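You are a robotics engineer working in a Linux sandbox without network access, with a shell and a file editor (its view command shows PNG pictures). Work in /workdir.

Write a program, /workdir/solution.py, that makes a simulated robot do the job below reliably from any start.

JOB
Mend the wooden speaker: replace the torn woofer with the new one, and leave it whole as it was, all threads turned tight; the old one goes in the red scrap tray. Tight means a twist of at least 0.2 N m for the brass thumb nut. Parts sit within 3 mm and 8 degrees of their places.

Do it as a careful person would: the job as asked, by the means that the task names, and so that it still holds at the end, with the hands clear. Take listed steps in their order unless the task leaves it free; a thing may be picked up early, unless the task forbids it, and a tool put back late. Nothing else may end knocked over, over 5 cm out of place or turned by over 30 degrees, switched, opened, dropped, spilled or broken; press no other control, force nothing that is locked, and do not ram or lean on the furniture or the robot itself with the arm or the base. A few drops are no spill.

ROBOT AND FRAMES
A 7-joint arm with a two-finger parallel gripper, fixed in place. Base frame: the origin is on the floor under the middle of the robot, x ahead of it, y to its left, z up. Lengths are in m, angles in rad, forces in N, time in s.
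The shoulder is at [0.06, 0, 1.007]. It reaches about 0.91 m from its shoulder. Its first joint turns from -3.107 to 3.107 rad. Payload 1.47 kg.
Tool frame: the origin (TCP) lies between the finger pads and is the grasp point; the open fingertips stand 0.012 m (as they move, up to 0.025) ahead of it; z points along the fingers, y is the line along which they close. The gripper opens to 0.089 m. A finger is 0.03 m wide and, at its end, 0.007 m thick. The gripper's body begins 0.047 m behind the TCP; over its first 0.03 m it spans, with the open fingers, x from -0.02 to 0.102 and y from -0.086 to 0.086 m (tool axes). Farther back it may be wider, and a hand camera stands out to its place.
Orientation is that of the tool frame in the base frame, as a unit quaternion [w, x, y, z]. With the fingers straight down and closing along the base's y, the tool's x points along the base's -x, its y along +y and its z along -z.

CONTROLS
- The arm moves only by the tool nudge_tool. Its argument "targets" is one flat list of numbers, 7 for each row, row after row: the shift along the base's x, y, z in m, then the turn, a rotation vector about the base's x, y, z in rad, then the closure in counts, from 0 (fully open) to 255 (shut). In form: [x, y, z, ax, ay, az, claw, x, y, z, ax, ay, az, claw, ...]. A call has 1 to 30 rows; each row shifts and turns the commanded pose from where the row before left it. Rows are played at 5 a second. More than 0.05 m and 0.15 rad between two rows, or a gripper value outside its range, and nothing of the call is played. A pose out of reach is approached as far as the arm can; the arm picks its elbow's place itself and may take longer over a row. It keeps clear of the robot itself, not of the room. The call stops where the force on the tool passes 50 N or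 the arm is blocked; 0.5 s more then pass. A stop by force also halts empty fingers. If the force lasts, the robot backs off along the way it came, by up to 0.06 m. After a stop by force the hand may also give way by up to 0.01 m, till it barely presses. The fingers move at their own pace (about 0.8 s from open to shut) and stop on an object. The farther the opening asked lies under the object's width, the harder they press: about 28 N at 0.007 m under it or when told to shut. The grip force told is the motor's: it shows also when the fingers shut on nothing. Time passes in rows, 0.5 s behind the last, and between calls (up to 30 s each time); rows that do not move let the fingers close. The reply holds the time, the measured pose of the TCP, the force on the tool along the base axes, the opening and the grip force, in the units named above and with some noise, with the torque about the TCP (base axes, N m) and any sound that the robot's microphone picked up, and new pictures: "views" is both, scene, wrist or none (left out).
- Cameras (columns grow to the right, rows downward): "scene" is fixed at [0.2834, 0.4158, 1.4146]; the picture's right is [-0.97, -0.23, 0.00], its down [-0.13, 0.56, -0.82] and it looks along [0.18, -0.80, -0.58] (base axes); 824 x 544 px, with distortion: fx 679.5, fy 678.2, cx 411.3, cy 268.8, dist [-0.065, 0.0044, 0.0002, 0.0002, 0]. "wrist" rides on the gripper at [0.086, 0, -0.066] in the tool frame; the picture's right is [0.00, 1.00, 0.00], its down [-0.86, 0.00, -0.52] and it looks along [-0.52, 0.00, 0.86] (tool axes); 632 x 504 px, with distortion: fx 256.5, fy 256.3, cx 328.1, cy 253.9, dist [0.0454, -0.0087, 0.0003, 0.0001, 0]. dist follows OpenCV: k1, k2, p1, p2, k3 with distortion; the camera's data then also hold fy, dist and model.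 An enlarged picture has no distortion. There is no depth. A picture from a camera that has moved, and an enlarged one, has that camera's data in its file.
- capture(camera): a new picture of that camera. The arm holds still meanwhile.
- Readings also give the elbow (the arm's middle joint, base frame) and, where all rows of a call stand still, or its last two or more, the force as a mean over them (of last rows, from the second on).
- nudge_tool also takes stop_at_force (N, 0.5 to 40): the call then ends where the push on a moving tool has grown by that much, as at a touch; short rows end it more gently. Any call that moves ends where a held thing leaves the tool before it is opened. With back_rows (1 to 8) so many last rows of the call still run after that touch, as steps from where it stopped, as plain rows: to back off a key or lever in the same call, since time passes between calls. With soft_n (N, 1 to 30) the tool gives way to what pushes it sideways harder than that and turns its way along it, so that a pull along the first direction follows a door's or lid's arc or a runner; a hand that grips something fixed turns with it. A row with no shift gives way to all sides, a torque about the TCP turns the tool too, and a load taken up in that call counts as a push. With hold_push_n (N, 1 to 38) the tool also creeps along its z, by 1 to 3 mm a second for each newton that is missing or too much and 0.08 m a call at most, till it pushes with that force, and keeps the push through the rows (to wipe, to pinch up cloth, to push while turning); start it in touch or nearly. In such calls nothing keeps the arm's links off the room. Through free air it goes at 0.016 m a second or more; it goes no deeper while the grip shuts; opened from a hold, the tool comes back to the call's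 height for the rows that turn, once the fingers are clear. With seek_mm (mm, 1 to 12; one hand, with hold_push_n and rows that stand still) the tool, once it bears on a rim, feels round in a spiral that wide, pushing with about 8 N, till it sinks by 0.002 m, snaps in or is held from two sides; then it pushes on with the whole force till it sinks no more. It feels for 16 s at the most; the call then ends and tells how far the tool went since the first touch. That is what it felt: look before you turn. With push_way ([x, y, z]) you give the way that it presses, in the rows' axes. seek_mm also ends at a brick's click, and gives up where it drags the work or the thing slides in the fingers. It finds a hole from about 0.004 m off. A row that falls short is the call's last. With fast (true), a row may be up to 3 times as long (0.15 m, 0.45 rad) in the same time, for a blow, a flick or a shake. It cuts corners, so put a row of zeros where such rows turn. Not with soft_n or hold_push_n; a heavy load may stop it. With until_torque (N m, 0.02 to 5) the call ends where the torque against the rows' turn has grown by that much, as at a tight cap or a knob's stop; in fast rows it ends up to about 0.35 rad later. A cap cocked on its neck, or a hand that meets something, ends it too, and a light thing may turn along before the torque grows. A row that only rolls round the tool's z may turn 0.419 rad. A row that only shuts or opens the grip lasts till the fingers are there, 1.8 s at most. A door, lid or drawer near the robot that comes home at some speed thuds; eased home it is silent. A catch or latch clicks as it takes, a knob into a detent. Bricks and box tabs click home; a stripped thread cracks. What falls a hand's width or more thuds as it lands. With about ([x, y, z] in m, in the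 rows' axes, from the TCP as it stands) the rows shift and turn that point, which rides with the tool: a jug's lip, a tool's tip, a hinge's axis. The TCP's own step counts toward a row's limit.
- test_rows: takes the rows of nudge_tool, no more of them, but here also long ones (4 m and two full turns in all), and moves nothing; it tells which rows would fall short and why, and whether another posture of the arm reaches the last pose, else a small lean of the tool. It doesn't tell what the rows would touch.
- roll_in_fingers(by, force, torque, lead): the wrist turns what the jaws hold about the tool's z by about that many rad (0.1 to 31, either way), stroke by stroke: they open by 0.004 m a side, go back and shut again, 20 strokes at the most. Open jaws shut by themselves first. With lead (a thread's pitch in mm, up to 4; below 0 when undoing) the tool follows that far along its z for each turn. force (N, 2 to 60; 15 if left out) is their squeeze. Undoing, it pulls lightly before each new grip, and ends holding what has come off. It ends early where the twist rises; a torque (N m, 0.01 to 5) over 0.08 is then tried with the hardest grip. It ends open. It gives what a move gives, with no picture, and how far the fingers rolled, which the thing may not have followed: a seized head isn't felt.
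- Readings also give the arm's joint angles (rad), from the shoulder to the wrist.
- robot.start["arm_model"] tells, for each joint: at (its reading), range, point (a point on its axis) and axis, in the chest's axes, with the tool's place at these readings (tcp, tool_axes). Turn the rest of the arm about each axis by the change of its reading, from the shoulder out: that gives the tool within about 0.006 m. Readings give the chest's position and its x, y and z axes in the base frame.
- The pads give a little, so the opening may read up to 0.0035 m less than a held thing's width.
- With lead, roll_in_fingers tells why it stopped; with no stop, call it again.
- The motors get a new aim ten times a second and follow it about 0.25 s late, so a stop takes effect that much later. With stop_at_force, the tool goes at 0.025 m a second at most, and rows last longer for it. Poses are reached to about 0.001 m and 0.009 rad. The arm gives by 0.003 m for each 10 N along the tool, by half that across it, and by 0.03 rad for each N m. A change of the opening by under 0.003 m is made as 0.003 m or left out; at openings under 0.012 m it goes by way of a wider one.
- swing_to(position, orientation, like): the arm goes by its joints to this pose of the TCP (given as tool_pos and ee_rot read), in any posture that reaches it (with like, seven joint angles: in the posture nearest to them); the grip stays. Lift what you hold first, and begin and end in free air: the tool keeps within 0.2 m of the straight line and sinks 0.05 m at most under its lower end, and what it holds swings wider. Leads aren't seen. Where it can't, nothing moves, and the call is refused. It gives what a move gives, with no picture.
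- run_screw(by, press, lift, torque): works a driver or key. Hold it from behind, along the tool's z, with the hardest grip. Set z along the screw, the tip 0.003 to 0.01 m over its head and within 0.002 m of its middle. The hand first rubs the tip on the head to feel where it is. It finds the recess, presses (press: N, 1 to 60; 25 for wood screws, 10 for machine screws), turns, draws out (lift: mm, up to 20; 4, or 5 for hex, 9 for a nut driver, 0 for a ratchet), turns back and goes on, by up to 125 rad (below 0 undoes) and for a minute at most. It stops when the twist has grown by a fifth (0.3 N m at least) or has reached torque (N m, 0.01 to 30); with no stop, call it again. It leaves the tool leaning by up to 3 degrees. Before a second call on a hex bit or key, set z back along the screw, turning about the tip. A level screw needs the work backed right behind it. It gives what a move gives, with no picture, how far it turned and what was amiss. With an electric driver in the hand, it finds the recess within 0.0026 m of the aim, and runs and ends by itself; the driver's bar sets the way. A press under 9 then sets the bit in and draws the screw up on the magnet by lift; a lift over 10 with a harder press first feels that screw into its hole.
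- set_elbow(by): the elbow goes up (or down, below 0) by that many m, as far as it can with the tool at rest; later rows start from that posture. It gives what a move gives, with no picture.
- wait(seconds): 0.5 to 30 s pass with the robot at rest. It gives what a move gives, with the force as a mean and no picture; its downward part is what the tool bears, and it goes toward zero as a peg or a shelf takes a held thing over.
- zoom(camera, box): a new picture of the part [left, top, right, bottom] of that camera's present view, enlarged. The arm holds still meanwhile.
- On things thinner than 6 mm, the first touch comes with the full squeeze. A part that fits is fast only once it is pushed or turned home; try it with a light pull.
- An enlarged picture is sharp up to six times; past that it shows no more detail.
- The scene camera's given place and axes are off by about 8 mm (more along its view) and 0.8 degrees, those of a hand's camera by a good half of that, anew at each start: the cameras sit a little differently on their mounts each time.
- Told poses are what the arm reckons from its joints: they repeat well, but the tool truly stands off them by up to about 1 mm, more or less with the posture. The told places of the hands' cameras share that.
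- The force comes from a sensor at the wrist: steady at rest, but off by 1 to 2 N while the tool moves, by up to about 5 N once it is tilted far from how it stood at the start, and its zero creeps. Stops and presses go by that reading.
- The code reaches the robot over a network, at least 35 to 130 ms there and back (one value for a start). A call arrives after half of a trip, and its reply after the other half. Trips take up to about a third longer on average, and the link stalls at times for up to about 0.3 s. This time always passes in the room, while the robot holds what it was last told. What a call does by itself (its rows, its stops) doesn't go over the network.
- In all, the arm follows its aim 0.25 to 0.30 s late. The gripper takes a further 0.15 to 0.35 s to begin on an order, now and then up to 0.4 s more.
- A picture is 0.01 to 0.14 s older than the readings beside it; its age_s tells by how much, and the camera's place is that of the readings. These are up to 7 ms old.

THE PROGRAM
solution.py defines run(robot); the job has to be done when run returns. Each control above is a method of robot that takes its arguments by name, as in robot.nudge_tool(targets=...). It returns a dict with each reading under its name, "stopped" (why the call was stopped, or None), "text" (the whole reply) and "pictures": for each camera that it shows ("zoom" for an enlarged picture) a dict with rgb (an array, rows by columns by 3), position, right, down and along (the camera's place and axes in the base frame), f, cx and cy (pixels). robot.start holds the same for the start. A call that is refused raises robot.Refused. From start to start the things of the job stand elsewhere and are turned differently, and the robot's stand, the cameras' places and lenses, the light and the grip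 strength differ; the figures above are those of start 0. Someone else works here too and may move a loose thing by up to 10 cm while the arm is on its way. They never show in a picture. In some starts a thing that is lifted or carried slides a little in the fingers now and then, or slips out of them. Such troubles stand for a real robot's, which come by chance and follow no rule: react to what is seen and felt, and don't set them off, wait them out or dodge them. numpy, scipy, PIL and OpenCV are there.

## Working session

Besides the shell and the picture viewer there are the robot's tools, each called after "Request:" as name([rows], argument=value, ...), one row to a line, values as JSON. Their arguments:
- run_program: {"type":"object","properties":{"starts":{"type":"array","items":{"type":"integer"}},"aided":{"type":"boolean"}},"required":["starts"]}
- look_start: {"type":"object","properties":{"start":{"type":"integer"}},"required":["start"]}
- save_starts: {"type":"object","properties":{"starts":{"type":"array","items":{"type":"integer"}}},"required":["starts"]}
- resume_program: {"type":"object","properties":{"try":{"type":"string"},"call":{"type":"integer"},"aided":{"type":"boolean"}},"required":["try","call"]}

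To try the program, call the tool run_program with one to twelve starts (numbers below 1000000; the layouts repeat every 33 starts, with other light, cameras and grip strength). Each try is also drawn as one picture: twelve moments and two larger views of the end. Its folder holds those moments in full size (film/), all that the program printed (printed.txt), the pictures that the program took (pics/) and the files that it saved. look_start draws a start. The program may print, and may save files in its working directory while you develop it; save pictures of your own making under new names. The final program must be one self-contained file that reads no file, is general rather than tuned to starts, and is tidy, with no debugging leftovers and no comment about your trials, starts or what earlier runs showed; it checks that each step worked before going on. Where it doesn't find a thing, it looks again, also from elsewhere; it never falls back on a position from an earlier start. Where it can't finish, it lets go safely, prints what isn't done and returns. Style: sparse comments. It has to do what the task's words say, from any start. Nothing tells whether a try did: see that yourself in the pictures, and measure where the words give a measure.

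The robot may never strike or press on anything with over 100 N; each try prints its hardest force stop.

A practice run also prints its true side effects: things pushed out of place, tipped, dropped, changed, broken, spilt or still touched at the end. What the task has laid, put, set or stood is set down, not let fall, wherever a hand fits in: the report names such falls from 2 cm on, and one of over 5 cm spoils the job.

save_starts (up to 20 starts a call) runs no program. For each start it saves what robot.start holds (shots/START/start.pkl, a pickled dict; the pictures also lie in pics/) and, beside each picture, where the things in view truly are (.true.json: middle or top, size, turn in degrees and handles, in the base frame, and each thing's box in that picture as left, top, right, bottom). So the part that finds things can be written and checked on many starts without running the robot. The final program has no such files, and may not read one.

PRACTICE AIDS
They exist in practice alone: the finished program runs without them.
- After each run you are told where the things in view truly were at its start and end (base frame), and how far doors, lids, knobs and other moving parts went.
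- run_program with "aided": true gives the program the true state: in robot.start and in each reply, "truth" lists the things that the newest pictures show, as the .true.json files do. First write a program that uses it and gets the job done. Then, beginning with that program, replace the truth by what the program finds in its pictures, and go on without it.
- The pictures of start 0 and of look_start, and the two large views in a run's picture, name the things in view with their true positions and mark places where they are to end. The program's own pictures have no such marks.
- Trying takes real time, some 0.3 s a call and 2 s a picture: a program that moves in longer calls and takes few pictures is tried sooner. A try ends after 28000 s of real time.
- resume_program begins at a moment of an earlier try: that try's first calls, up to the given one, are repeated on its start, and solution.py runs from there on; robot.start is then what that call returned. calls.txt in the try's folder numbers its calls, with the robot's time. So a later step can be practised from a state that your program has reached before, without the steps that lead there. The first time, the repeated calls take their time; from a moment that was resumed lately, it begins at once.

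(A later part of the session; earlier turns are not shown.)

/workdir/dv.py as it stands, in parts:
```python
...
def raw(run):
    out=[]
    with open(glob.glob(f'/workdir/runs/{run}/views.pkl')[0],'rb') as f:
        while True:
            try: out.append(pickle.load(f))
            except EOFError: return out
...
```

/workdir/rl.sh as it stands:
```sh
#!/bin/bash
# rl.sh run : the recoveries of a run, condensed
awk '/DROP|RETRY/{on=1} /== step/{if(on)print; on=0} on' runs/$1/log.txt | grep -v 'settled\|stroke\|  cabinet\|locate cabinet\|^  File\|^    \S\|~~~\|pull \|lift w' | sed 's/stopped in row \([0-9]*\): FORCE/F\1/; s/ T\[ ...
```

```bash
cd /workdir; cp -r src src_031; for r in 59 67; do echo "=== $r"; W=170 ./rl.sh 031_start$r | tail -42; done
```

```text
=== 59
 287 610 == step 4 take_off nut
 379 833 DROP nut 5 29 [58.55 7.36 89.43]
 379 833 RETRY the hand was stopped on its way w0.0000 F[-0.3 -0.7 0.4] j7 0.38 
 393 851 examine nut [58.46 7.38 83.47] (0.5737 0.0525 0.8243 y78.5 t65.9) -0.41 0.14 te [20.98 3.55 0.53] tilt 80
 412 888 try [59.5 5.5 74. ] 0.7
 421 902 examine nut [59.5 5.5 82.47] (0.5935 0.0561 0.8212 y180.0 t81.4) 0.15 0.3 te [ 0.54 0.6 -0.24] tilt 80
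 430 923 examine nut [60.32 5.65 82.27] (0.6033 0.0588 0.8159 y82.4 t17.8) 0.95 0.09 te [-1.88 0.29 -0.52] tilt 80
 430 923 try [45.5 5. 74. ] 0.61
 439 942 examine nut [45.5 5. 74.98] (0.4330 0.0172 0.8229 y121.3 t55.5) -0.57 0.2 te [163.95 35.74 3.05] tilt 80
 449 963 examine nut [43.86 2.29 81.74] (0.4497 0.0270 0.8116 y137.1 t86.4) -0.06 0.13 te [156.24 34.96 10.82] tilt 80
 449 963 try [56.5 1.5 74. ] 0.4
 458 978 examine nut [56.5 1.5 86.48] (0.5743 0.0569 0.8267 y58.4 t75.6) -0.25 0.15 te [19.98 -0.31 -2.93] tilt 80
 458 978 try [42. 6.5 74. ] 0.48
 468 998 examine nut [42. 6.5 74.98] (0.4320 0.0356 0.8245 y68.0 t53.1) 0.6 0.17 te [172.97 25.38 -6.7 ] tilt 80
 468 998 try [56. 7.5 74. ] 0.3
 477 1019 examine nut [56. 7.5 84.47] (0.5968 0.0574 0.8227 y67.4 t14.0) -0.97 0.13 te [3.64 1.18 6.07] tilt 80
 477 1019 try [63. 7.5 74. ] 0.3
 486 1040 examine nut [63. 7.5 81.98] (0.5726 0.0518 0.8207 y163.4 t55.7) -0.56 0.18 te [22.73 4.36 5.29] tilt 80
 486 1040 try [61.5 11. 74. ] 0.3
 495 1059 examine nut [61.5 11. 84.47] (0.5964 0.0671 0.8202 y99.3 t55.7) 0.56 0.1 te [ 9.84 -12.65 -2.11] tilt 80
 495 1059 try [54.5 11. 74. ] 0.3
 504 1080 examine nut [54.5 11. 74.98] (0.5406 0.1203 0.7750 y42.2 t88.3) -0.03 0.2 te [ 55.72 -58.06 47.25] tilt 80
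 504 1080 try [63. 4. 74.] 0.3
 513 1102 examine nut [63. 4. 81.98] (0.5857 0.0571 0.8102 y-105.8 t57.1) 0.54 0.14 te [21.11 0.43 8.01] tilt 80
 513 1102 try [52.5 7.5 74. ] 0.3
 522 1122 examine nut [52.5 7.5 82.97] (0.4751 0.0218 0.7926 y137.9 t51.9) -0.62 0.14 te [122.04 31.22 33.68] tilt 80
 522 1122 try [58. 14. 74.] 0.3
 532 1145 examine nut [58. 14. 74.98] (0.5402 0.1182 0.7695 y41.9 t89.5) -0.01 0.18 te [ 56.17 -56.01 52.55] tilt 80
 532 1145 try [52. 4. 74.] 0.3
 541 1172 examine nut [52. 4. 74.98] (0.5712 0.0056 0.7583 y-39.8 t84.7) -0.09 0.13 te [35.02 56.03 64.4 ] tilt 80
 541 1172 try [65. 11. 74.] 0.3
 550 1195 examine nut [65. 11. 84.47] (0.5921 0.0768 0.8398 y-0.5 t49.9) -0.64 0.16 te [ 4.31 -17.1 -13.32] tilt 80
 550 1195 try [61.5 14.5 74. ] 0.3
 559 1216 examine nut [61.5 14.5 82.97] (0.6580 0.1724 0.8206 y34.9 t66.2) 0.4 0.14 te [ 46.83 48.91 -76.45] tilt 0
 559 1216 try [54.5 14.5 74. ] 0.3
 568 1237 examine nut [54.5 14.5 74.98] (0.5730 0.1482 0.8140 y-141.9 t83.8) -0.11 0.15 te [ 23.39 -85.97 8.8 ] tilt 80
 568 1237 try [51. 11. 74.] 0.3
 577 1258 examine nut [51. 11. 74.98] (0.5201 0.1020 0.8132 y-137.2 t80.5) -0.16 0.08 te [ 76.36 -39.86 9.95] tilt 80
 577 1258 sought 0.0
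 577 1258 Traceback (most recent call last):
<run_path>.Unfinished: the nut was not found

=== 67
 182 372 RETRY the hand was stopped on its way w0.0000 F[-0.1 0.6 -0.3] j7 1.47 
 196 389 examine nut [52.93 12.2 83.47] (0.5251 0.0886 0.8286 y-129.5 t67.4) -0.38 0.14 te [21.66 3.65 -3.91] tilt 90
 217 426 try [40.5 8. 74. ] 0.48
 226 438 examine nut [40.5 8. 74.98] (0.3983 0.0932 0.7422 y152.1 t65.3) 0.42 0.16 te [159.21 5.28 76.84] tilt 90
 226 438 try [52. 5.5 74. ] 0.38
 235 456 examine nut [52. 5.5 86.48] (0.4709 0.0093 0.8009 y175.1 t53.7) -0.59 0.25 te [78.18 80.62 25.26] tilt 90
 244 473 examine nut [47.64 1.5 79.51] none False 0.0 
 244 473 try [53. 11. 74.] 0.31
 253 483 examine nut [53. 11. 83.47] (0.5213 0.0937 0.8227 y-105.8 t67.8) -0.38 0.18 te [25.38 -0.99 1.94] tilt 90
 253 483 try [49.5 12. 74. ] 0.3
 262 502 examine nut [49.5 12. 82.97] (0.5216 0.0923 0.8191 y168.1 t78.6) -0.2 0.15 te [24.74 0.19 4.24] tilt 90
 262 502 try [56.5 12. 74. ] 0.3
 271 521 examine nut [56.5 12. 81.47] (0.5205 0.0896 0.8183 y-47.3 t58.9) -0.52 0.16 te [26.65 3.03 7.34] tilt 90
 271 521 try [49.5 15.5 74. ] 0.3
 280 542 examine nut [49.5 15.5 74.98] (0.5053 0.1850 0.7586 y128.1 t77.3) 0.22 0.21 te [ 42.67 -86.32 61.86] tilt 90
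 289 563 examine nut [51.23 17.85 76.07] (0.5030 0.1885 0.7552 y-99.5 t76.8) 0.23 0.21 te [ 45.15 -89.74 65.23] tilt 90
 289 563 try [56.5 15.5 74. ] 0.3
 299 582 examine nut [56.5 15.5 84.47] (0.5237 0.1167 0.8251 y-44.4 t53.8) -0.59 0.17 te [ 24.09 -20.45 1. ] tilt 90
 299 582 try [56.5 8.5 74. ] 0.3
 308 601 examine nut [56.5 8.5 81.98] (0.5427 0.0989 0.8199 y-98.7 t60.8) 0.49 0.11 te [16.35 -4.09 -1.35] tilt 90
 308 601 try [53. 19. 74.] 0.3
 318 623 examine nut [53. 19. 74.98] (0.4939 0.1676 0.7428 y80.8 t77.5) 0.22 0.18 te [ 54.03 -68.93 77.69] tilt 90
 318 623 try [46. 12. 74.] 0.3
 327 645 examine nut [46. 12. 74.98] (0.5010 0.1592 0.7599 y-13.2 t78.4) -0.2 0.23 te [ 57.05 -69.86 63.47] tilt 90
 336 666 examine nut [49.4 16.57 75.8 ] (0.5023 0.1619 0.7588 y41.7 t75.6) -0.25 0.18 te [ 55.61 -72.58 64.9 ] tilt 90
 336 666 try [60. 12. 74.] 0.3
 346 684 examine nut [60. 12. 82.97] (0.5909 0.0947 0.8268 y-104.1 t59.1) -0.51 0.19 te [-43.75 0.43 -1.16] tilt 90
 346 684 try [47.5 7. 74. ] 0.3
 356 710 examine nut [47.5 7. 74.98] (0.4849 0.0560 0.7475 y-49.5 t83.7) 0.11 0.23 te [63.49 32.73 73.72] tilt 90
 365 727 examine nut [49.13 6.33 74.86] (0.4962 0.0746 0.7429 y-63.3 t76.8) -0.23 0.22 te [61.45 24.41 80.73] tilt 90
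 365 727 try [49.5 19. 74. ] 0.3
 374 745 examine nut [49.5 19. 74.98] (0.5328 0.2116 0.8114 y-127.1 t82.9) -0.12 0.17 te [ 15.09 -112.84 11.42] tilt 90
 374 745 try [46. 15.5 74. ] 0.3
 383 764 examine nut [46. 15.5 74.98] (0.4556 0.1279 0.8132 y157.6 t81.9) -0.14 0.14 te [ 92.29 -29.27 9.79] tilt 90
 383 764 try [56.5 19. 74. ] 0.3
 392 784 examine nut [56.5 19. 82.97] (0.5813 0.2062 0.8261 y121.0 t64.8) -0.43 0.16 te [ -32.65 -116.85 -1.14] tilt 90
 392 784 try [60. 15.5 74. ] 0.3
 401 804 examine nut [60. 15.5 84.47] (0.6025 0.1729 0.8008 y-37.4 t66.6) -0.4 0.17 te [-53.53 -83.95 24.01] tilt 90
 401 804 sought 0.25
 401 804 Traceback (most recent call last):
<run_path>.Unfinished: the nut was not found
```

```bash
cd /workdir && for r in 62 63; do echo "=== $r"; W=200 ./rl.sh 031_start$r | tail -48; done
```

```text
=== 62
 291 597 locate torn woofer (0.4830 0.3806 0.7437 y-47.1 t0.0) 0.87 [0.84 -0.55 -0.28 mm | -0.0 0.0 -0.2 deg] te [-0.23 0.47 -0.22] tilt 0
 295 600 locate scrap tray (0.4940 0.3692 0.7391 y133.0 t0.0) 0.65 [-0.18 0.26 -0.86 mm | -0.0 0.0 -0.0 deg] te [ -0.02 0.77 -21.14] tilt 0
 296 600 == step 8 put_on new woofer
 362 720 DROP clamp ring 13 20 [57.79 11.48 90.12]
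 362 720 RETRY the hand was stopped on its way w0.0000 F[ 0.4 -0.3 0.1] j7 -0.59 
 376 738 examine clamp ring [61.82 7.66 83.2 ] (0.5942 0.0496 0.7982 y120.1 t14.0) 0.97 0.2 te [65.02 75.71 8.93] tilt 61
 397 782 try [66.5 12.5 74. ] 0.86
 406 794 examine clamp ring [66.5 12.5 75.2] (0.6542 0.1217 0.8096 y-33.1 t60.9) 0.49 0.73 te [0.34 0.38 0.46] tilt 61
 415 811 examine clamp ring [66.11 12.95 81.55] (0.6545 0.1216 0.8098 y147.0 t60.9) 0.49 0.77 te [0.01 0.46 0.25] tilt 61
 415 811 sought 0.91
 415 811 odd grip (0.7082 0.0982 0.8310 y48.9 t3.6) landing 0.20 w 0.0160 bite 7.9 cost 1.2 [ -6.18 -55.5 16.52] [0.04] [0.]
 421 838 grasp clamp ring [0.89 0.22 0.12 mm | -0.1 0.2 0.1 deg] 0.06 w0.0144 F[ 1.7 0.8 -0.2] j7 -0.75 
 422 840 aside clamp ring (0.2050 0.4400 0.7400 y-80.0 t0.0) (0.2011 0.4940 0.7668 y-6.4 t57.5) 1.4 True
 427 862 hold clamp ring [4.11 4.67 13.10 mm | -13.2 -2.9 3.2 deg] 0.05 -0.02 te [ 3.69 112.25 -12.11] tilt 2
 429 867 lower 3.5 [0.14 0.28 1.21] w0.0144 F[ 0.8 -1. 0.2] j7 2.57 F6 J[ 1.61 0.68 0.05 1.91 -1.13 1.21 2.57]
 439 884 locate clamp ring (0.2194 0.4356 0.7404 y154.5 t0.0) 0.06 [6.81 13.46 0.40 mm | -0.0 -0.0 -125.5 deg] te [ -4.43 114.37 6.6 ] tilt 6
 439 884 RETRY the clamp ring is not where it was w0.0255 F[ 0.3 -0.4 -0.3] j7 1.14 
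 451 904 examine clamp ring [20.5 44. 75.2] (0.2154 0.5498 0.7467 y-77.2 t5.3) 1.0 0.82 te [-0.18 0.69 0.34] tilt 6
 460 922 examine clamp ring [21.5 54.88 75.86] (0.2157 0.5496 0.7466 y-77.3 t6.3) 0.99 0.9 te [-0.48 0.99 0.42] tilt 6
 460 922 sought 0.9
 460 922 odd grip (0.2689 0.5341 0.7717 y76.0 t6.2) landing 0.00 w 0.0160 bite 11.0 cost 0.5 [ -0.54 -55.5 13.01] [0.03] [0.02]
 468 949 grasp clamp ring [0.18 0.26 -0.11 mm | -0.3 -0.1 0.1 deg] 0.11 w0.0152 F[ 0.5 -0.4 -0.5] j7 0.01 
 469 952 aside clamp ring (0.7000 0.2500 0.7400 y-20.0 t0.0) (0.6814 0.2335 0.7648 y133.4 t0.3) -1.97 True
 473 968 hold clamp ring [0.50 0.52 -0.54 mm | -0.2 0.7 0.1 deg] 0.03 -0.02 te [-56.94 -51.17 18.78] tilt 23
 474 971 ! nudge_tool stopped in row 7: the held thing left the tool; the commanded pose is now the measured one
 474 971 lower 3.5 [ 1.68 0.49 24.14] w0.0000 F[ 0.9 -0.1 0.4] j7 -1.88 stopped in row 7: the held thing left the tool; the commanded pose is now the measured one
 474 971 RETRY the clamp ring did not come down where it should w0.0000 F[ 0.9 -0.1 0.4] j7 -1.88 stopped in row 7: the held thing left the tool; the commanded pose is now the measured one
 488 993 examine clamp ring [70.18 25.08 75.2 ] (0.6489 0.2026 0.7811 y156.0 t34.5) 0.82 0.83 te [0.43 0.31 0.98] tilt 35
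 497 1010 examine clamp ring [65.43 20.68 79.1 ] (0.6488 0.2025 0.7815 y-24.3 t34.8) 0.82 0.87 te [0.45 0.46 0.55] tilt 35
 497 1010 sought 0.87
 497 1010 odd grip (0.6956 0.1683 0.8056 y39.8 t3.3) landing 0.13 w 0.0160 bite 8.0 cost 1.1 [ -6.5 -55.5 16.16] [0.06] [0.]
 505 1037 grasp clamp ring [0.43 -0.22 0.01 mm | 0.3 -0.4 -0.4 deg] 0.06 w0.0141 F[0.3 0.3 0. ] j7 -0.42 
 506 1040 aside clamp ring (0.6800 0.2400 0.7400 y-40.0 t0.0) (0.6606 0.2841 0.7694 y20.0 t31.6) 0.09 True
 509 1051 hold clamp ring [-1.88 0.33 5.72 mm | 14.4 -6.1 -2.4 deg] 0.06 -0.02 te [-32.74 97.45 -11.46] tilt 7
 510 1055 lower 3.5 [-0.55 0.9 11.28] w0.0133 F[ 0.9 -0.2 -0.7] j7 0.30 F12
 510 1055 RETRY the clamp ring did not come down where it should w0.0133 F[ 0.9 -0.2 -0.7] j7 0.30 F12
 511 1057 aside clamp ring (0.2350 0.4600 0.7400 y20.0 t0.0) (0.1871 0.4653 0.7694 y80.0 t31.6) -0.09 True
 516 1075 hold clamp ring [-3.12 -5.43 4.13 mm | 2.1 -1.5 -0.0 deg] 0.09 0.01 te [-102.06 23.07 -2.42] tilt 16
 517 1078 lower 3.5 [ 0.67 -0.19 15.68] w0.0129 F[ 0.7 -0.7 -2.8] j7 -1.09 F11
 517 1078 RETRY the clamp ring did not come down where it should w0.0129 F[ 0.7 -0.7 -2.8] j7 -1.09 F11
 518 1081 aside clamp ring (0.0450 0.5900 0.7400 y40.0 t0.0) (-0.0018 0.5786 0.7694 y100.0 t31.6) -0.07 True
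 521 1093 hold clamp ring [-4.29 -7.00 5.30 mm | -3.3 5.0 -3.4 deg] 0.1 0.02 te [-103.38 -13.09 -4.26] tilt 15
 522 1096 lower 3.5 [-0.11 0.4 15.08] w0.0129 F[ 0.8 -0.7 -3.2] j7 0.21 F11
 522 1096 RETRY the clamp ring did not come down where it should w0.0129 F[ 0.8 -0.7 -3.2] j7 0.21 F11
 523 1099 Traceback (most recent call last):
<run_path>.Unfinished: there is no room to put the clamp ring down

 527 1121 lower 4 [ 0.4 0.6 15.7] w0.0129 F[ 0.9 -0.6 -3. ] j7 0.22 F11
=== 63
 179 353 DROP nut 4 29 [17.3 34.85 89.35]
 179 353 RETRY the hand was stopped on its way w0.0000 F[ 0.3 -0.2 -0.3] j7 -0.14 
 193 368 examine nut [17.31 34.83 82.47] (0.1885 0.3426 0.8325 y1.5 t51.3) -0.62 0.38 te [ 0.16 -0.01 -0.11] tilt 128
 202 386 examine nut [18.9 35.01 82.64] (0.1882 0.3426 0.8325 y-155.2 t52.3) -0.61 0.3 te [ 0.69 -0.13 -0.23] tilt 128
 220 418 sought 0.42
 220 418 odd grip (0.1899 0.3666 0.8443 y87.3 t12.9) landing 4.80 w 0.0255 bite 3.7 cost 11.6 [-12.07 0. 20.9 ] [0.49] [1.02]
 225 435 grasp nut [-0.50 0.30 -0.35 mm | -0.0 0.1 -0.3 deg] 0.23 w0.0259 F[ 0.5 -0.5 0.3] j7 -0.21 
 226 438 aside nut (0.2700 0.6350 0.7400 y0.0 t0.0) (0.2554 0.6350 0.7717 y0.0 t65.9) 1.27 False
 231 455 lower 3.5 [0.04 0.39 1.03] w0.0259 F[-0.8 1.9 1.4] j7 2.29 F6 J[ 1.67 1.06 -0.13 1.3 -1.15 1.22 2.29]
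 243 471 examine nut [27. 63.5 74.98] (0.2593 0.6352 0.7406 y51.7 t0.4) 1.0 0.61 te [-0.34 -0.2 -0.55] tilt 0
 252 490 examine nut [25.94 63.52 75.03] (0.2602 0.6348 0.7407 y63.8 t3.3) 1.0 0.58 te [-0.8 -0.03 -0.68] tilt 0
 252 490 sought 0.58
 252 490 odd grip (0.2587 0.6363 0.7691 y134.9 t0.0) landing 0.00 w 0.0255 bite 9.4 cost 0.7 [-2.09 0. 19.32] [0.05] [0.05]
 257 513 grasp nut [0.04 -0.08 -0.43 mm | 0.1 0.1 -0.1 deg] 0.0 w0.0256 F[0.2 0.2 0. ] j7 -1.00 
 258 516 aside nut (-0.0450 0.6100 0.7400 y20.0 t0.0) (-0.0429 0.6100 0.7695 y1.5 t0.2) 1.71 True
 261 526 hold nut [0.18 -0.16 -0.09 mm | -0.3 -0.1 0.0 deg] 0.74 0.26 te [ 0.75 -0.53 0.29] tilt 1
 263 532 lower 3.5 [-0.13 0.6 0. ] w0.0256 F[ 0.3 -0.3 0.3] j7 1.66 F6
 268 540 locate nut (-0.0442 0.6101 0.7392 y0.0 t0.0) 0.89 [0.82 -0.18 -0.76 mm | 0.0 0.0 -20.0 deg] te [ 0.17 -0.11 0.76] tilt 0
 269 540 == step 6 take_off clamp ring
 342 653 DROP new woofer 11 29 [40.74 42.99 94.4 ]
 342 653 RETRY the hand was stopped on its way w0.0000 F[0.5 0.5 0.3] j7 1.98 
 356 672 examine new woofer [40.78 43.01 79.3 ] (0.3747 0.6207 0.8244 y-10.9 t59.5) 0.51 0.19 te [ 107.86 -197.3 -56.84] tilt 63
 379 723 try [44.5 42. 74. ] 0.93
 388 737 examine new woofer [44.5 42. 79.3] (0.4318 0.5719 0.7382 y135.1 t42.5) 0.74 0.17 te [ 89.68 -171.16 9.68] tilt 63
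 388 737 try [56. 43. 74.] 0.92
 397 754 examine new woofer [56. 43. 79.3] (0.4717 0.4154 0.7694 y-96.2 t64.3) 0.43 0.66 te [ 0.07 -0.57 -1.16] tilt 63
 406 772 examine new woofer [51.77 40.27 79.24] (0.4710 0.4146 0.7671 y-95.4 t63.5) 0.45 0.65 te [ 0.56 -0.12 0.63] tilt 63
 406 772 sought 0.8
 406 772 odd grip (0.5260 0.4001 0.8078 y-14.7 t0.4) landing 0.22 w 0.0220 bite 10.1 cost 0.8 [-9.29 -0. 17.11] [0.08] [0.]
 411 796 grasp new woofer [0.06 -0.08 0.66 mm | 0.0 -0.0 -0.1 deg] 0.01 w0.0216 F[1. 0.8 0.8] j7 1.00 
 412 798 Traceback (most recent call last):
<run_path>.Unfinished: there is no room to put the new woofer down

 417 827 lower 4 [ 0.2 -0.1 -3.8] w0.0216 F[ 0.9 0.8 -1.9] j7 1.00 F9
```

```bash
cd /workdir && cat show.py; python - <<'E'
from dv import *
for r in ('031_start59','031_start67'):
    print([P['call'] for P in raw(r) if (380<P['call']<431 if '59' in r else 183<P['call']<310)])
E
for r in 48 53; do echo "=== $r"; W=190 ./rl.sh 031_start$r | grep -v " try \[" | tail -75 | head -44; done
```

```text
from dv import *
import sys
ims=[]
for spec in sys.argv[2:]:
    run,calls=spec.split(':'); V=raw(run)
    for c in map(int,calls.split(',')):
        v=mkview(min(V,key=lambda P:abs(P['call']-c))); im=v.rgb.copy(); cv2.putText(im,run[-3:]+' '+str(v.P['call']),(5,25),0,.8,(0,255,0),2); ims.append(im)
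sheet(ims,int(sys.argv[1]),sc=0.8)
[384, 387, 390, 393, 396, 398, 401, 403, 406, 409, 412, 415, 418, 421, 424, 427, 430]
[187, 190, 193, 196, 199, 202, 204, 209, 211, 214, 217, 220, 223, 226, 229, 232, 235, 238, 241, 244, 247, 250, 253, 256, 259, 262, 265, 268, 271, 274, 277, 280, 283, 286, 289, 292, 295, 299, 302, 305, 308]
=== 48
 461 881 examine black cap [80.5 -8.5 74.9] (0.7996 -0.0349 0.7664 y47.2 t89.7) -0.01 0.22 te [-150.45 251.08 -14.32] tilt 90
 470 899 examine black cap [80.67 -4.05 76.63] (0.8044 -0.0373 0.7665 y43.6 t83.9) 0.11 0.22 te [-155.27 253.4 -15.58] tilt 90
 479 915 examine black cap [87. 0. 74.9] (0.8094 -0.0446 0.7459 y-74.2 t89.7) -0.0 0.18 te [-161.98 251.76 6.19] tilt 90
 488 935 examine black cap [61.5 16. 74.9] (0.6496 0.2166 0.7506 y51.2 t89.3) 0.01 0.37 te [-0.08 -0.05 1.26] tilt 90
 497 953 examine black cap [65.63 21.07 75.07] (0.6501 0.2151 0.7510 y83.8 t80.1) 0.17 0.38 te [-0.91 0.96 -0.71] tilt 90
 506 969 examine black cap [65.5 13. 74.9] (0.6718 0.0867 0.7570 y77.9 t62.3) -0.46 0.16 te [-20.36 116.35 -0.4 ] tilt 90
 515 987 examine black cap [62. 12.5 74.9] (0.6388 0.1162 0.8398 y-17.6 t59.6) 0.51 0.26 te [ 23.33 100.75 -92.88] tilt 90
 524 1005 examine black cap [63.42 10.99 84.44] (0.6403 0.1103 0.8351 y-153.4 t60.1) 0.5 0.25 te [ 22.06 106.46 -88.11] tilt 90
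 533 1022 examine black cap [69. 11. 74.9] (0.6799 0.0712 0.7455 y-70.4 t61.7) -0.47 0.2 te [-28.26 131.82 11.22] tilt 90
 542 1041 examine black cap [58.5 12.5 74.9] (0.6123 0.1118 0.8237 y62.9 t70.9) -0.33 0.23 te [ 37.21 104.05 -68.39] tilt 90
 551 1059 examine black cap [65.5 9.5 74.9] (0.6578 0.0686 0.8353 y85.8 t58.9) -0.52 0.13 te [ -6.01 134.57 -78.15] tilt 90
 560 1079 examine black cap [ 79. -12. 74.9] (0.7537 -0.0907 0.8169 y-131.4 t87.8) -0.04 0.21 te [-88.61 294.9 -64.52] tilt 90
 569 1098 examine black cap [74.64 -8.55 81.66] (0.7547 -0.0881 0.8162 y-108.1 t68.3) 0.37 0.16 te [-90.41 292.33 -67.89] tilt 90
 578 1116 examine black cap [62. 9. 82.9] (0.6269 0.1114 0.8222 y95.3 t67.8) 0.38 0.24 te [ 35.79 105.86 -73.97] tilt 90
 587 1135 examine black cap [69. 7.5 74.9] (0.6955 0.0529 0.8150 y-83.9 t60.1) 0.5 0.23 te [-33.33 164.06 -68.01] tilt 90
 596 1155 examine black cap [69.09 4.66 81.95] (0.6952 0.0536 0.8165 y-93.7 t66.4) 0.4 0.2 te [-32.55 163.6 -68.48] tilt 90
 605 1173 examine black cap [58.5 9. 74.9] (0.5734 0.0610 0.8179 y54.7 t74.3) 0.27 0.22 te [ 76.09 155.06 -68.64] tilt 90
 614 1194 examine black cap [58.02 5.55 82.04] (0.5725 0.0641 0.8186 y115.8 t61.1) -0.48 0.15 te [ 77.66 151.26 -61.71] tilt 90
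 623 1210 examine black cap [72.5 7.5 74.9] (0.7552 0.0171 0.7497 y115.8 t62.5) -0.46 0.17 te [-103.61 185.82 6.87] tilt 90
 623 1210 sought 0.33
 623 1210 odd grip (0.6692 0.2003 0.7692 y-37.6 t27.7) landing 0.26 w 0.0160 bite 7.9 cost 13.8 [-5.77 -0. 21.81] [2.88] [3.21]
 628 1234 RETRY the fingers met something over the black cap w0.0260 F[ 0. -0.5 -0.3] j7 0.82 
 640 1249 examine black cap [65.71 20.96 75.4 ] (0.6504 0.2153 0.7509 y112.5 t80.6) 0.16 0.34 te [-0.2 0.7 -0.58] tilt 90
 649 1267 examine black cap [65.74 20.99 75.24] none False 0.0 
 675 1312 examine black cap [65.5 21. 75.4] (0.6507 0.2154 0.7516 y55.1 t80.6) 0.16 0.38 te [-0.53 0.64 -1.23] tilt 90
 684 1329 examine black cap [65.78 21. 75.31] (0.6507 0.2151 0.7511 y78.8 t80.7) 0.16 0.34 te [-0.58 0.85 -0.7 ] tilt 90
 693 1346 examine black cap [70. -3. 84.9] (0.6983 -0.0271 0.8285 y-144.1 t66.9) -0.39 0.21 te [-47.52 242.79 -72.57] tilt 90
 702 1364 examine black cap [70.48 -3.22 82.5 ] (0.6987 -0.0273 0.8296 y-143.7 t65.6) -0.41 0.2 te [-47.81 242.93 -73.51] tilt 90
 712 1380 examine black cap [84. -5.5 74.9] (0.7992 -0.0358 0.8229 y61.5 t88.5) 0.03 0.24 te [-133.34 239.67 -71.12] tilt 90
 722 1400 examine black cap [80.5 -8.5 74.9] (0.8021 -0.0324 0.7662 y51.2 t89.7) 0.01 0.28 te [-152.03 248.55 -14.29] tilt 90
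 732 1419 examine black cap [80.92 -3.79 76.63] (0.8178 -0.0520 0.7682 y40.1 t84.4) -0.1 0.2 te [-151.96 255.88 -15.21] tilt 90
 741 1435 examine black cap [87. 0.5 74.9] (0.8094 -0.0226 0.7506 y-127.6 t89.8) -0.0 0.11 te [-159.29 238.66 1.39] tilt 90
 750 1453 examine black cap [61.5 16. 74.9] (0.6646 0.2037 0.7520 y51.1 t88.4) -0.03 0.42 te [ 0.95 -0.28 0.29] tilt 90
 759 1471 examine black cap [65.78 20.96 75.17] (0.6505 0.2151 0.7514 y-73.8 t81.7) 0.14 0.36 te [-0.32 0.89 -0.8 ] tilt 90
 768 1487 examine black cap [65.5 13. 74.9] (0.6555 0.0964 0.7521 y53.8 t63.2) -0.45 0.15 te [ -3. 106.59 4.41] tilt 90
 777 1504 examine black cap [62. 12.5 74.9] (0.6284 0.1107 0.8230 y-141.2 t59.3) 0.51 0.25 te [ 34.87 106.13 -76.11] tilt 90
 786 1524 examine black cap [69. 11. 74.9] (0.6884 0.0671 0.8148 y124.0 t53.1) 0.6 0.22 te [-25.46 149.25 -68.83] tilt 90
 795 1543 examine black cap [68.39 6.14 82.02] (0.6808 0.0630 0.8144 y146.3 t64.1) 0.44 0.22 te [-17.16 154.01 -66.8 ] tilt 90
 804 1560 examine black cap [58.5 12.5 74.9] (0.6228 0.1111 0.8172 y151.1 t66.8) 0.39 0.22 te [ 41.04 105.94 -69.16] tilt 90
 813 1579 examine black cap [65.5 9.5 74.9] (0.6579 0.0687 0.8350 y49.9 t60.0) -0.5 0.17 te [ -5.27 134.52 -78.02] tilt 90
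 822 1599 examine black cap [62. 9. 82.9] (0.6226 0.1116 0.8164 y-54.8 t67.3) 0.39 0.25 te [ 41.3 105.47 -68.23] tilt 90
 832 1620 examine black cap [ 79. -12. 74.9] (0.7466 -0.1019 0.7400 y-124.8 t88.6) -0.03 0.2 te [-96.56 317.98 12.29] tilt 90
 841 1641 examine black cap [69. 7.5 74.9] (0.6536 0.0542 0.7772 y30.5 t59.7) 0.51 0.23 te [ 10.06 162.29 -30.23] tilt 90
 850 1660 examine black cap [64.85 4.84 78.17] (0.6628 0.0615 0.7747 y144.7 t71.4) 0.32 0.14 te [ 1.4 155.7 -25.86] tilt 90
=== 53
 713 1357 examine clamp ring [63.06 29.8 78.5 ] (0.6228 0.3081 0.7745 y3.2 t9.4) 0.99 0.28 te [ -65.93 -208.58 17.6 ] tilt 61
 722 1372 examine clamp ring [59.5 41.5 75.2] (0.6230 0.3079 0.7733 y12.1 t15.2) 0.96 0.32 te [ -65.68 -208.66 18.94] tilt 61
 731 1390 examine clamp ring [62.03 30.95 78.48] (0.6234 0.3073 0.7749 y-178.4 t10.9) 0.98 0.31 te [ -66.33 -207.56 17.26] tilt 61
 740 1407 examine clamp ring [94.5 7. 75.2] (1.0432 0.1974 0.7542 y134.2 t78.2) 0.2 0.17 te [-484.31 -92.23 42.53] tilt 61
 749 1425 examine clamp ring [98. -4.5 75.2] (1.0737 -0.1951 0.7755 y35.7 t51.0) 0.63 0.22 te [-518.38 290.47 18.71] tilt 61
 758 1443 examine clamp ring [107.51 -18.59 78.31] (1.0922 -0.2043 0.7697 y-11.8 t38.8) 0.78 0.16 te [-538.43 301.3 23.6 ] tilt 61
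 758 1443 sought 0.34
 758 1443 odd grip (0.5637 0.3066 0.7894 y85.9 t10.5) landing 0.02 w 0.0160 bite 9.9 cost 9.8 [ 5.14 55.5 13.93] [3.77] [0.83]
 763 1472 RETRY the fingers met something over the clamp ring w0.0255 F[ 0.2 0.3 -0.2] j7 -0.56 
 775 1489 examine clamp ring [62.11 30.76 81.7 ] (0.6216 0.3054 0.7762 y-177.5 t11.4) 0.98 0.32 te [ -64.39 -205.56 15.96] tilt 61
 784 1506 examine clamp ring [61.92 30.57 78.79] (0.6231 0.3067 0.7743 y-177.8 t10.6) 0.98 0.3 te [ -66.01 -206.64 17.8 ] tilt 61
 811 1559 examine clamp ring [57.5 16. 75.2] (0.6195 0.3065 0.7814 y-87.5 t9.0) 0.99 0.28 te [ -63.64 -207.4 10.64] tilt 61
 820 1576 examine clamp ring [61.98 30.83 79.33] (0.6231 0.3068 0.7746 y12.7 t10.5) 0.98 0.31 te [ -66. -206.83 17.46] tilt 61
 829 1594 examine clamp ring [57.5 4.5 83.2] (0.6280 0.0346 0.7956 y50.2 t24.2) 0.91 0.23 te [-71.18 67.73 -3.04] tilt 61
 838 1610 examine clamp ring [62.64 2.99 80.65] (0.6271 0.0333 0.8041 y-29.0 t9.1) 0.99 0.25 te [-70.28 66.12 -12.02] tilt 61
 847 1627 examine clamp ring [62. 31. 81.7] (0.6215 0.3065 0.7752 y3.3 t12.0) 0.98 0.32 te [ -64.25 -206.54 16.92] tilt 61
 856 1642 examine clamp ring [61.9 30.65 78.69] (0.6230 0.3068 0.7735 y-173.4 t10.2) 0.98 0.31 te [ -66. -207.02 18.6 ] tilt 61
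 865 1658 examine clamp ring [46. 16.5 75.2] (0.5591 0.0965 0.7965 y-43.4 t61.4) 0.48 0.71 te [ 0.46 -0.3 -1.35] tilt 61
 874 1675 examine clamp ring [55.19 10.41 80.22] (0.5719 0.0829 0.7978 y-34.5 t46.6) 0.69 0.15 te [-13.11 13.71 -3.88] tilt 61
 883 1691 examine clamp ring [73.5 31. 75.2] (0.6193 0.3106 0.7821 y173.5 t4.7) 1.0 0.27 te [ -62.87 -210.28 9.88] tilt 61
 892 1710 examine clamp ring [61.85 31. 79.41] (0.6226 0.3069 0.7749 y13.0 t9.3) 0.99 0.3 te [ -65.61 -206.98 17.15] tilt 61
 901 1726 examine clamp ring [62. 42.5 75.2] (0.6326 0.2955 0.7533 y-97.0 t40.8) 0.76 0.31 te [ -74.95 -199.07 40.12] tilt 61
 910 1744 examine clamp ring [62.93 30.26 76.24] (0.6232 0.3068 0.7739 y3.0 t10.2) 0.98 0.29 te [ -66.17 -206.91 18.15] tilt 61
 919 1760 examine clamp ring [50.5 39.5 75.2] (0.6290 0.2988 0.7719 y-94.0 t9.9) 0.99 0.3 te [ -73.38 -197.88 20.15] tilt 61
 928 1778 examine clamp ring [62.98 29.69 78.38] (0.6229 0.3074 0.7750 y3.0 t9.8) 0.99 0.29 te [ -65.93 -207.65 17.05] tilt 61
 937 1797 examine clamp ring [79.5 18.5 75.2] (0.9427 0.2564 0.8084 y-157.2 t15.4) 0.96 0.15 te [-387.99 -157.26 -16.2 ] tilt 61
 946 1816 examine clamp ring [71.5 7. 75.2] (0.6223 0.0371 0.8253 y-14.4 t15.2) 0.97 0.27 te [-67.2 64.21 -33.1 ] tilt 61
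 955 1835 examine clamp ring [62.41 3.45 83.69] (0.6274 0.0336 0.8035 y-29.3 t9.3) 0.99 0.26 te [-70.76 65.73 -11.45] tilt 61
 964 1853 examine clamp ring [46. 5. 75.2] (0.5631 -0.0187 0.7737 y96.8 t45.3) 0.7 0.23 te [ -3.46 121.01 20.05] tilt 61
 973 1876 examine clamp ring [55.59 -2.33 78.22] (0.5436 -0.0199 0.7577 y-83.4 t58.8) 0.52 0.2 te [ 16.12 123.4 37.16] tilt 61
 983 1897 examine clamp ring [83. 7. 75.2] (0.9501 0.2169 0.8214 y-118.9 t30.4) 0.86 0.07 te [-396.8 -115.55 -28.62] tilt 61
 994 1916 examine clamp ring [94.5 16.5 75.2] (0.9733 0.2674 0.7848 y19.5 t65.1) 0.42 0.17 te [-413.06 -164.02 10.7 ] tilt 61
1003 1938 examine clamp ring [60.5 -7. 75.2] (0.6283 0.0607 0.7804 y-127.8 t12.9) 0.97 0.25 te [-72.74 38. 11.79] tilt 61
1012 1958 examine clamp ring [62.92 6.33 79.21] (0.6280 0.0293 0.7930 y141.4 t17.7) 0.95 0.22 te [-70.88 69.21 -0.72] tilt 61
1022 1977 examine clamp ring [78. -4.5 83.2] (0.6318 0.0363 0.7978 y127.5 t15.6) 0.96 0.23 te [-74.33 63.09 -5.53] tilt 61
1032 1996 examine clamp ring [62.88 3.75 80.93] (0.6276 0.0337 0.8042 y132.9 t9.5) 0.99 0.25 te [-70.9 65.66 -12.14] tilt 61
1042 2014 examine clamp ring [94.5 5. 75.2] (1.0302 0.1932 0.7642 y-59.3 t84.7) 0.09 0.18 te [-469.4 -89.58 33.25] tilt 61
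1053 2038 examine clamp ring [21.5 57.5 75.2] (0.0781 0.5401 0.7649 y-134.3 t25.4) 0.9 0.18 te [ 478.59 -437.6 27.68] tilt 61
1053 2038 sought 0.29
1053 2038 odd grip (0.6518 -0.0101 0.8462 y37.8 t12.2) landing 0.04 w 0.0160 bite 3.2 cost 17.1 [ 11.44 -55.5 20.83] [3.23] [3.1]
1058 2080 RETRY the fingers met something over the clamp ring w0.0255 F[ 0.1 0. -0.2] j7 -0.58 
1070 2094 examine clamp ring [62.61 3.5 84.7 ] (0.6246 0.0332 0.8009 y131.2 t10.3) 0.98 0.25 te [-67.49 66.74 -8.8 ] tilt 61
1079 2114 examine clamp ring [62.24 3.33 81.27] (0.6270 0.0325 0.8038 y-47.5 t9.6) 0.99 0.26 te [-70.13 67.01 -11.69] tilt 61
1107 2167 examine clamp ring [58. 5. 83.7] (0.6272 0.0330 0.8010 y-143.7 t16.9) 0.96 0.25 te [-69.48 66.66 -8.73] tilt 61
```

```bash
cd /workdir && python show.py 3 031_start59:415,418,421,424,427,430 031_start67:190,193,196
```

```text
(no output)
```

View /workdir/m.png

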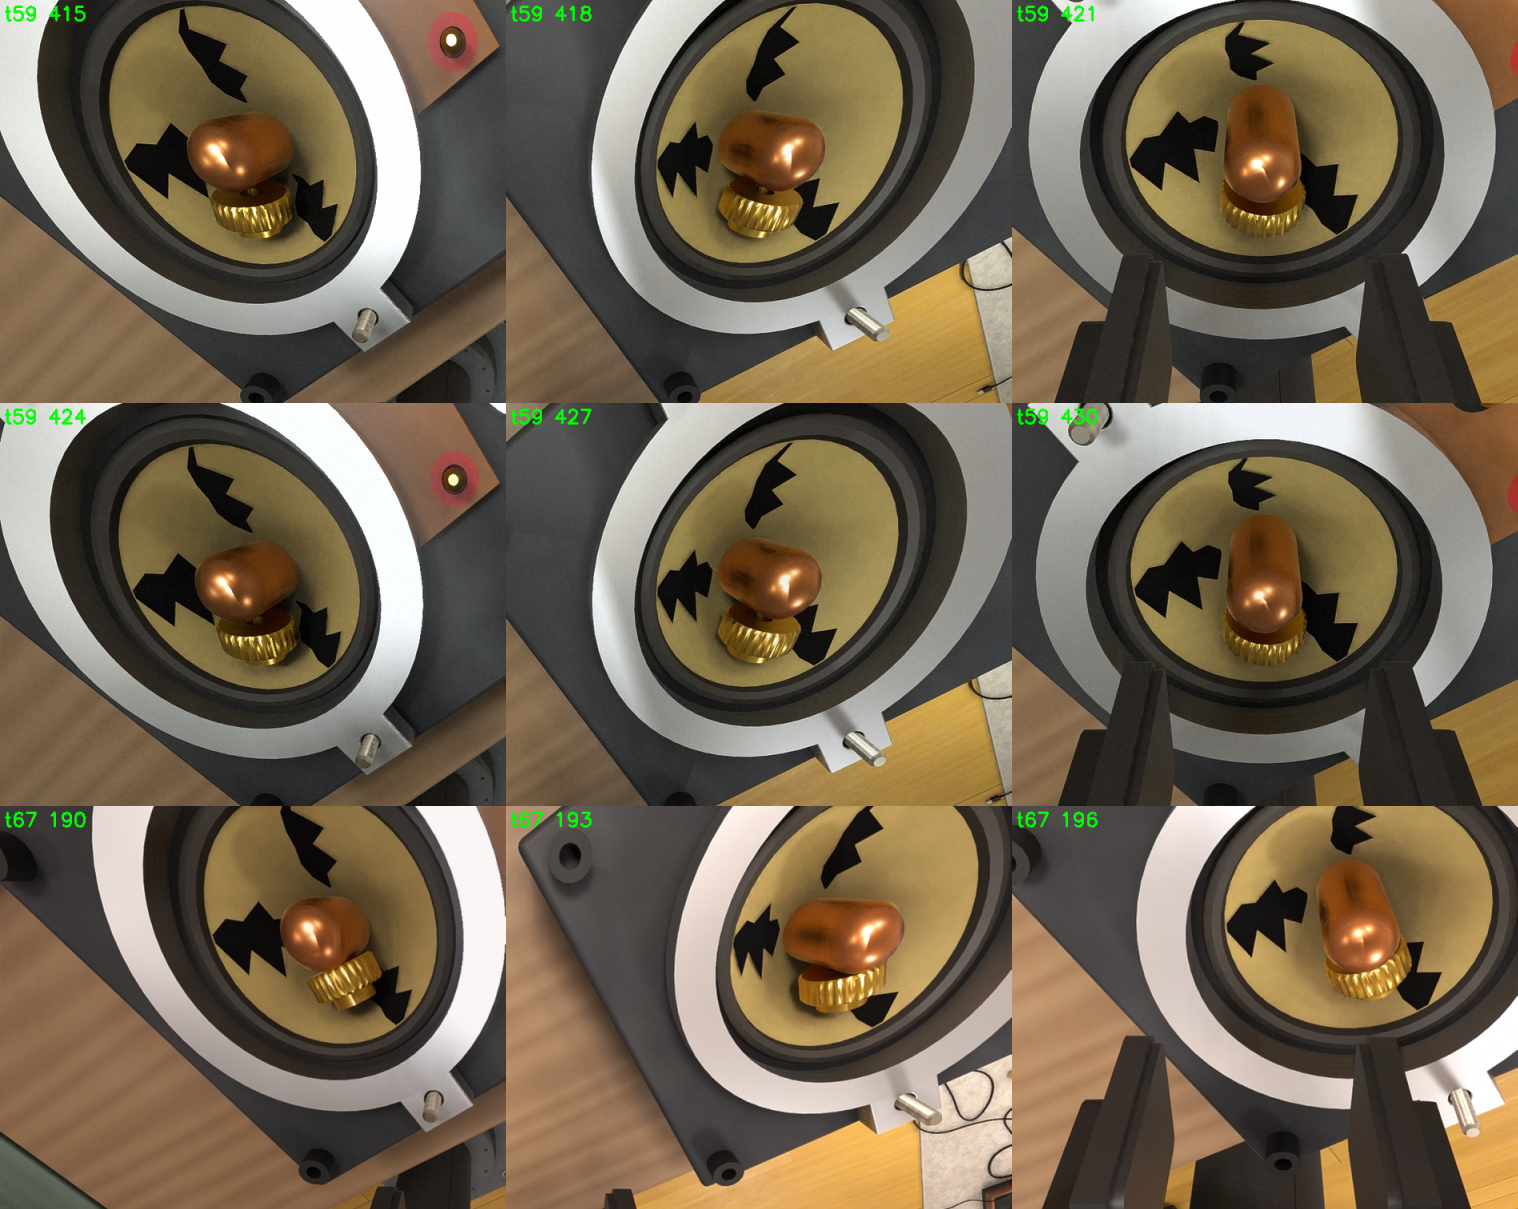

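```bash
cd /workdir && grep -n "odd grip\|met something\|! " runs/031_start48/log.txt | cut -c1-220 | tail -12; python show.py 3 031_start48:491,494,497,634,637,640 031_start53:868,871,874
```

```text
30:  41    79    ! nudge_tool  heard: pop
43:  60   116    ! nudge_tool  heard: pop
56:  81   152    ! nudge_tool  heard: pop
73: 132   233 odd grip (0.6501 0.2161 0.7711 y140.0 t4.2) landing 1.58 w 0.0160 bite 4.9 cost 12.4 [-8.58  0.   19.99] [3.41] [0.79]
75: 137   252 RETRY the fingers met something over the black cap w0.0260 F[-0.1 -0.1  0.1] T[0.01 0.   0.01] j7 -2.00 
127: 382   718 odd grip (0.6652 0.2052 0.7699 y-39.3 t7.2) landing 0.99 w 0.0160 bite 8.2 cost 11.3 [-9.64 -0.   17.86] [2.64] [2.04]
129: 386   743 RETRY the fingers met something over the black cap w0.0255 F[-0.2 -0.2  0.2] T[ 0.02 -0.02  0.01] j7 1.02 
180: 623  1210 odd grip (0.6692 0.2003 0.7692 y-37.6 t27.7) landing 0.26 w 0.0160 bite 7.9 cost 13.8 [-5.77 -0.   21.81] [2.88] [3.21]
182: 628  1234 RETRY the fingers met something over the black cap w0.0260 F[ 0.  -0.5 -0.3] T[ 0.08  0.04 -0.01] j7 0.82 
234: 878  1716 odd grip (0.6982 -0.0268 0.8513 y-38.0 t30.0) landing 6.34 w 0.0160 bite 5.1 cost 14.9 [-5.02  0.   26.36] [1.46] [1.49]
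236: 883  1744 RETRY the fingers met something over the black cap w0.0255 F[ 0.3 -0.3  0. ] T[0.05 0.07 0.02] j7 0.78 
```

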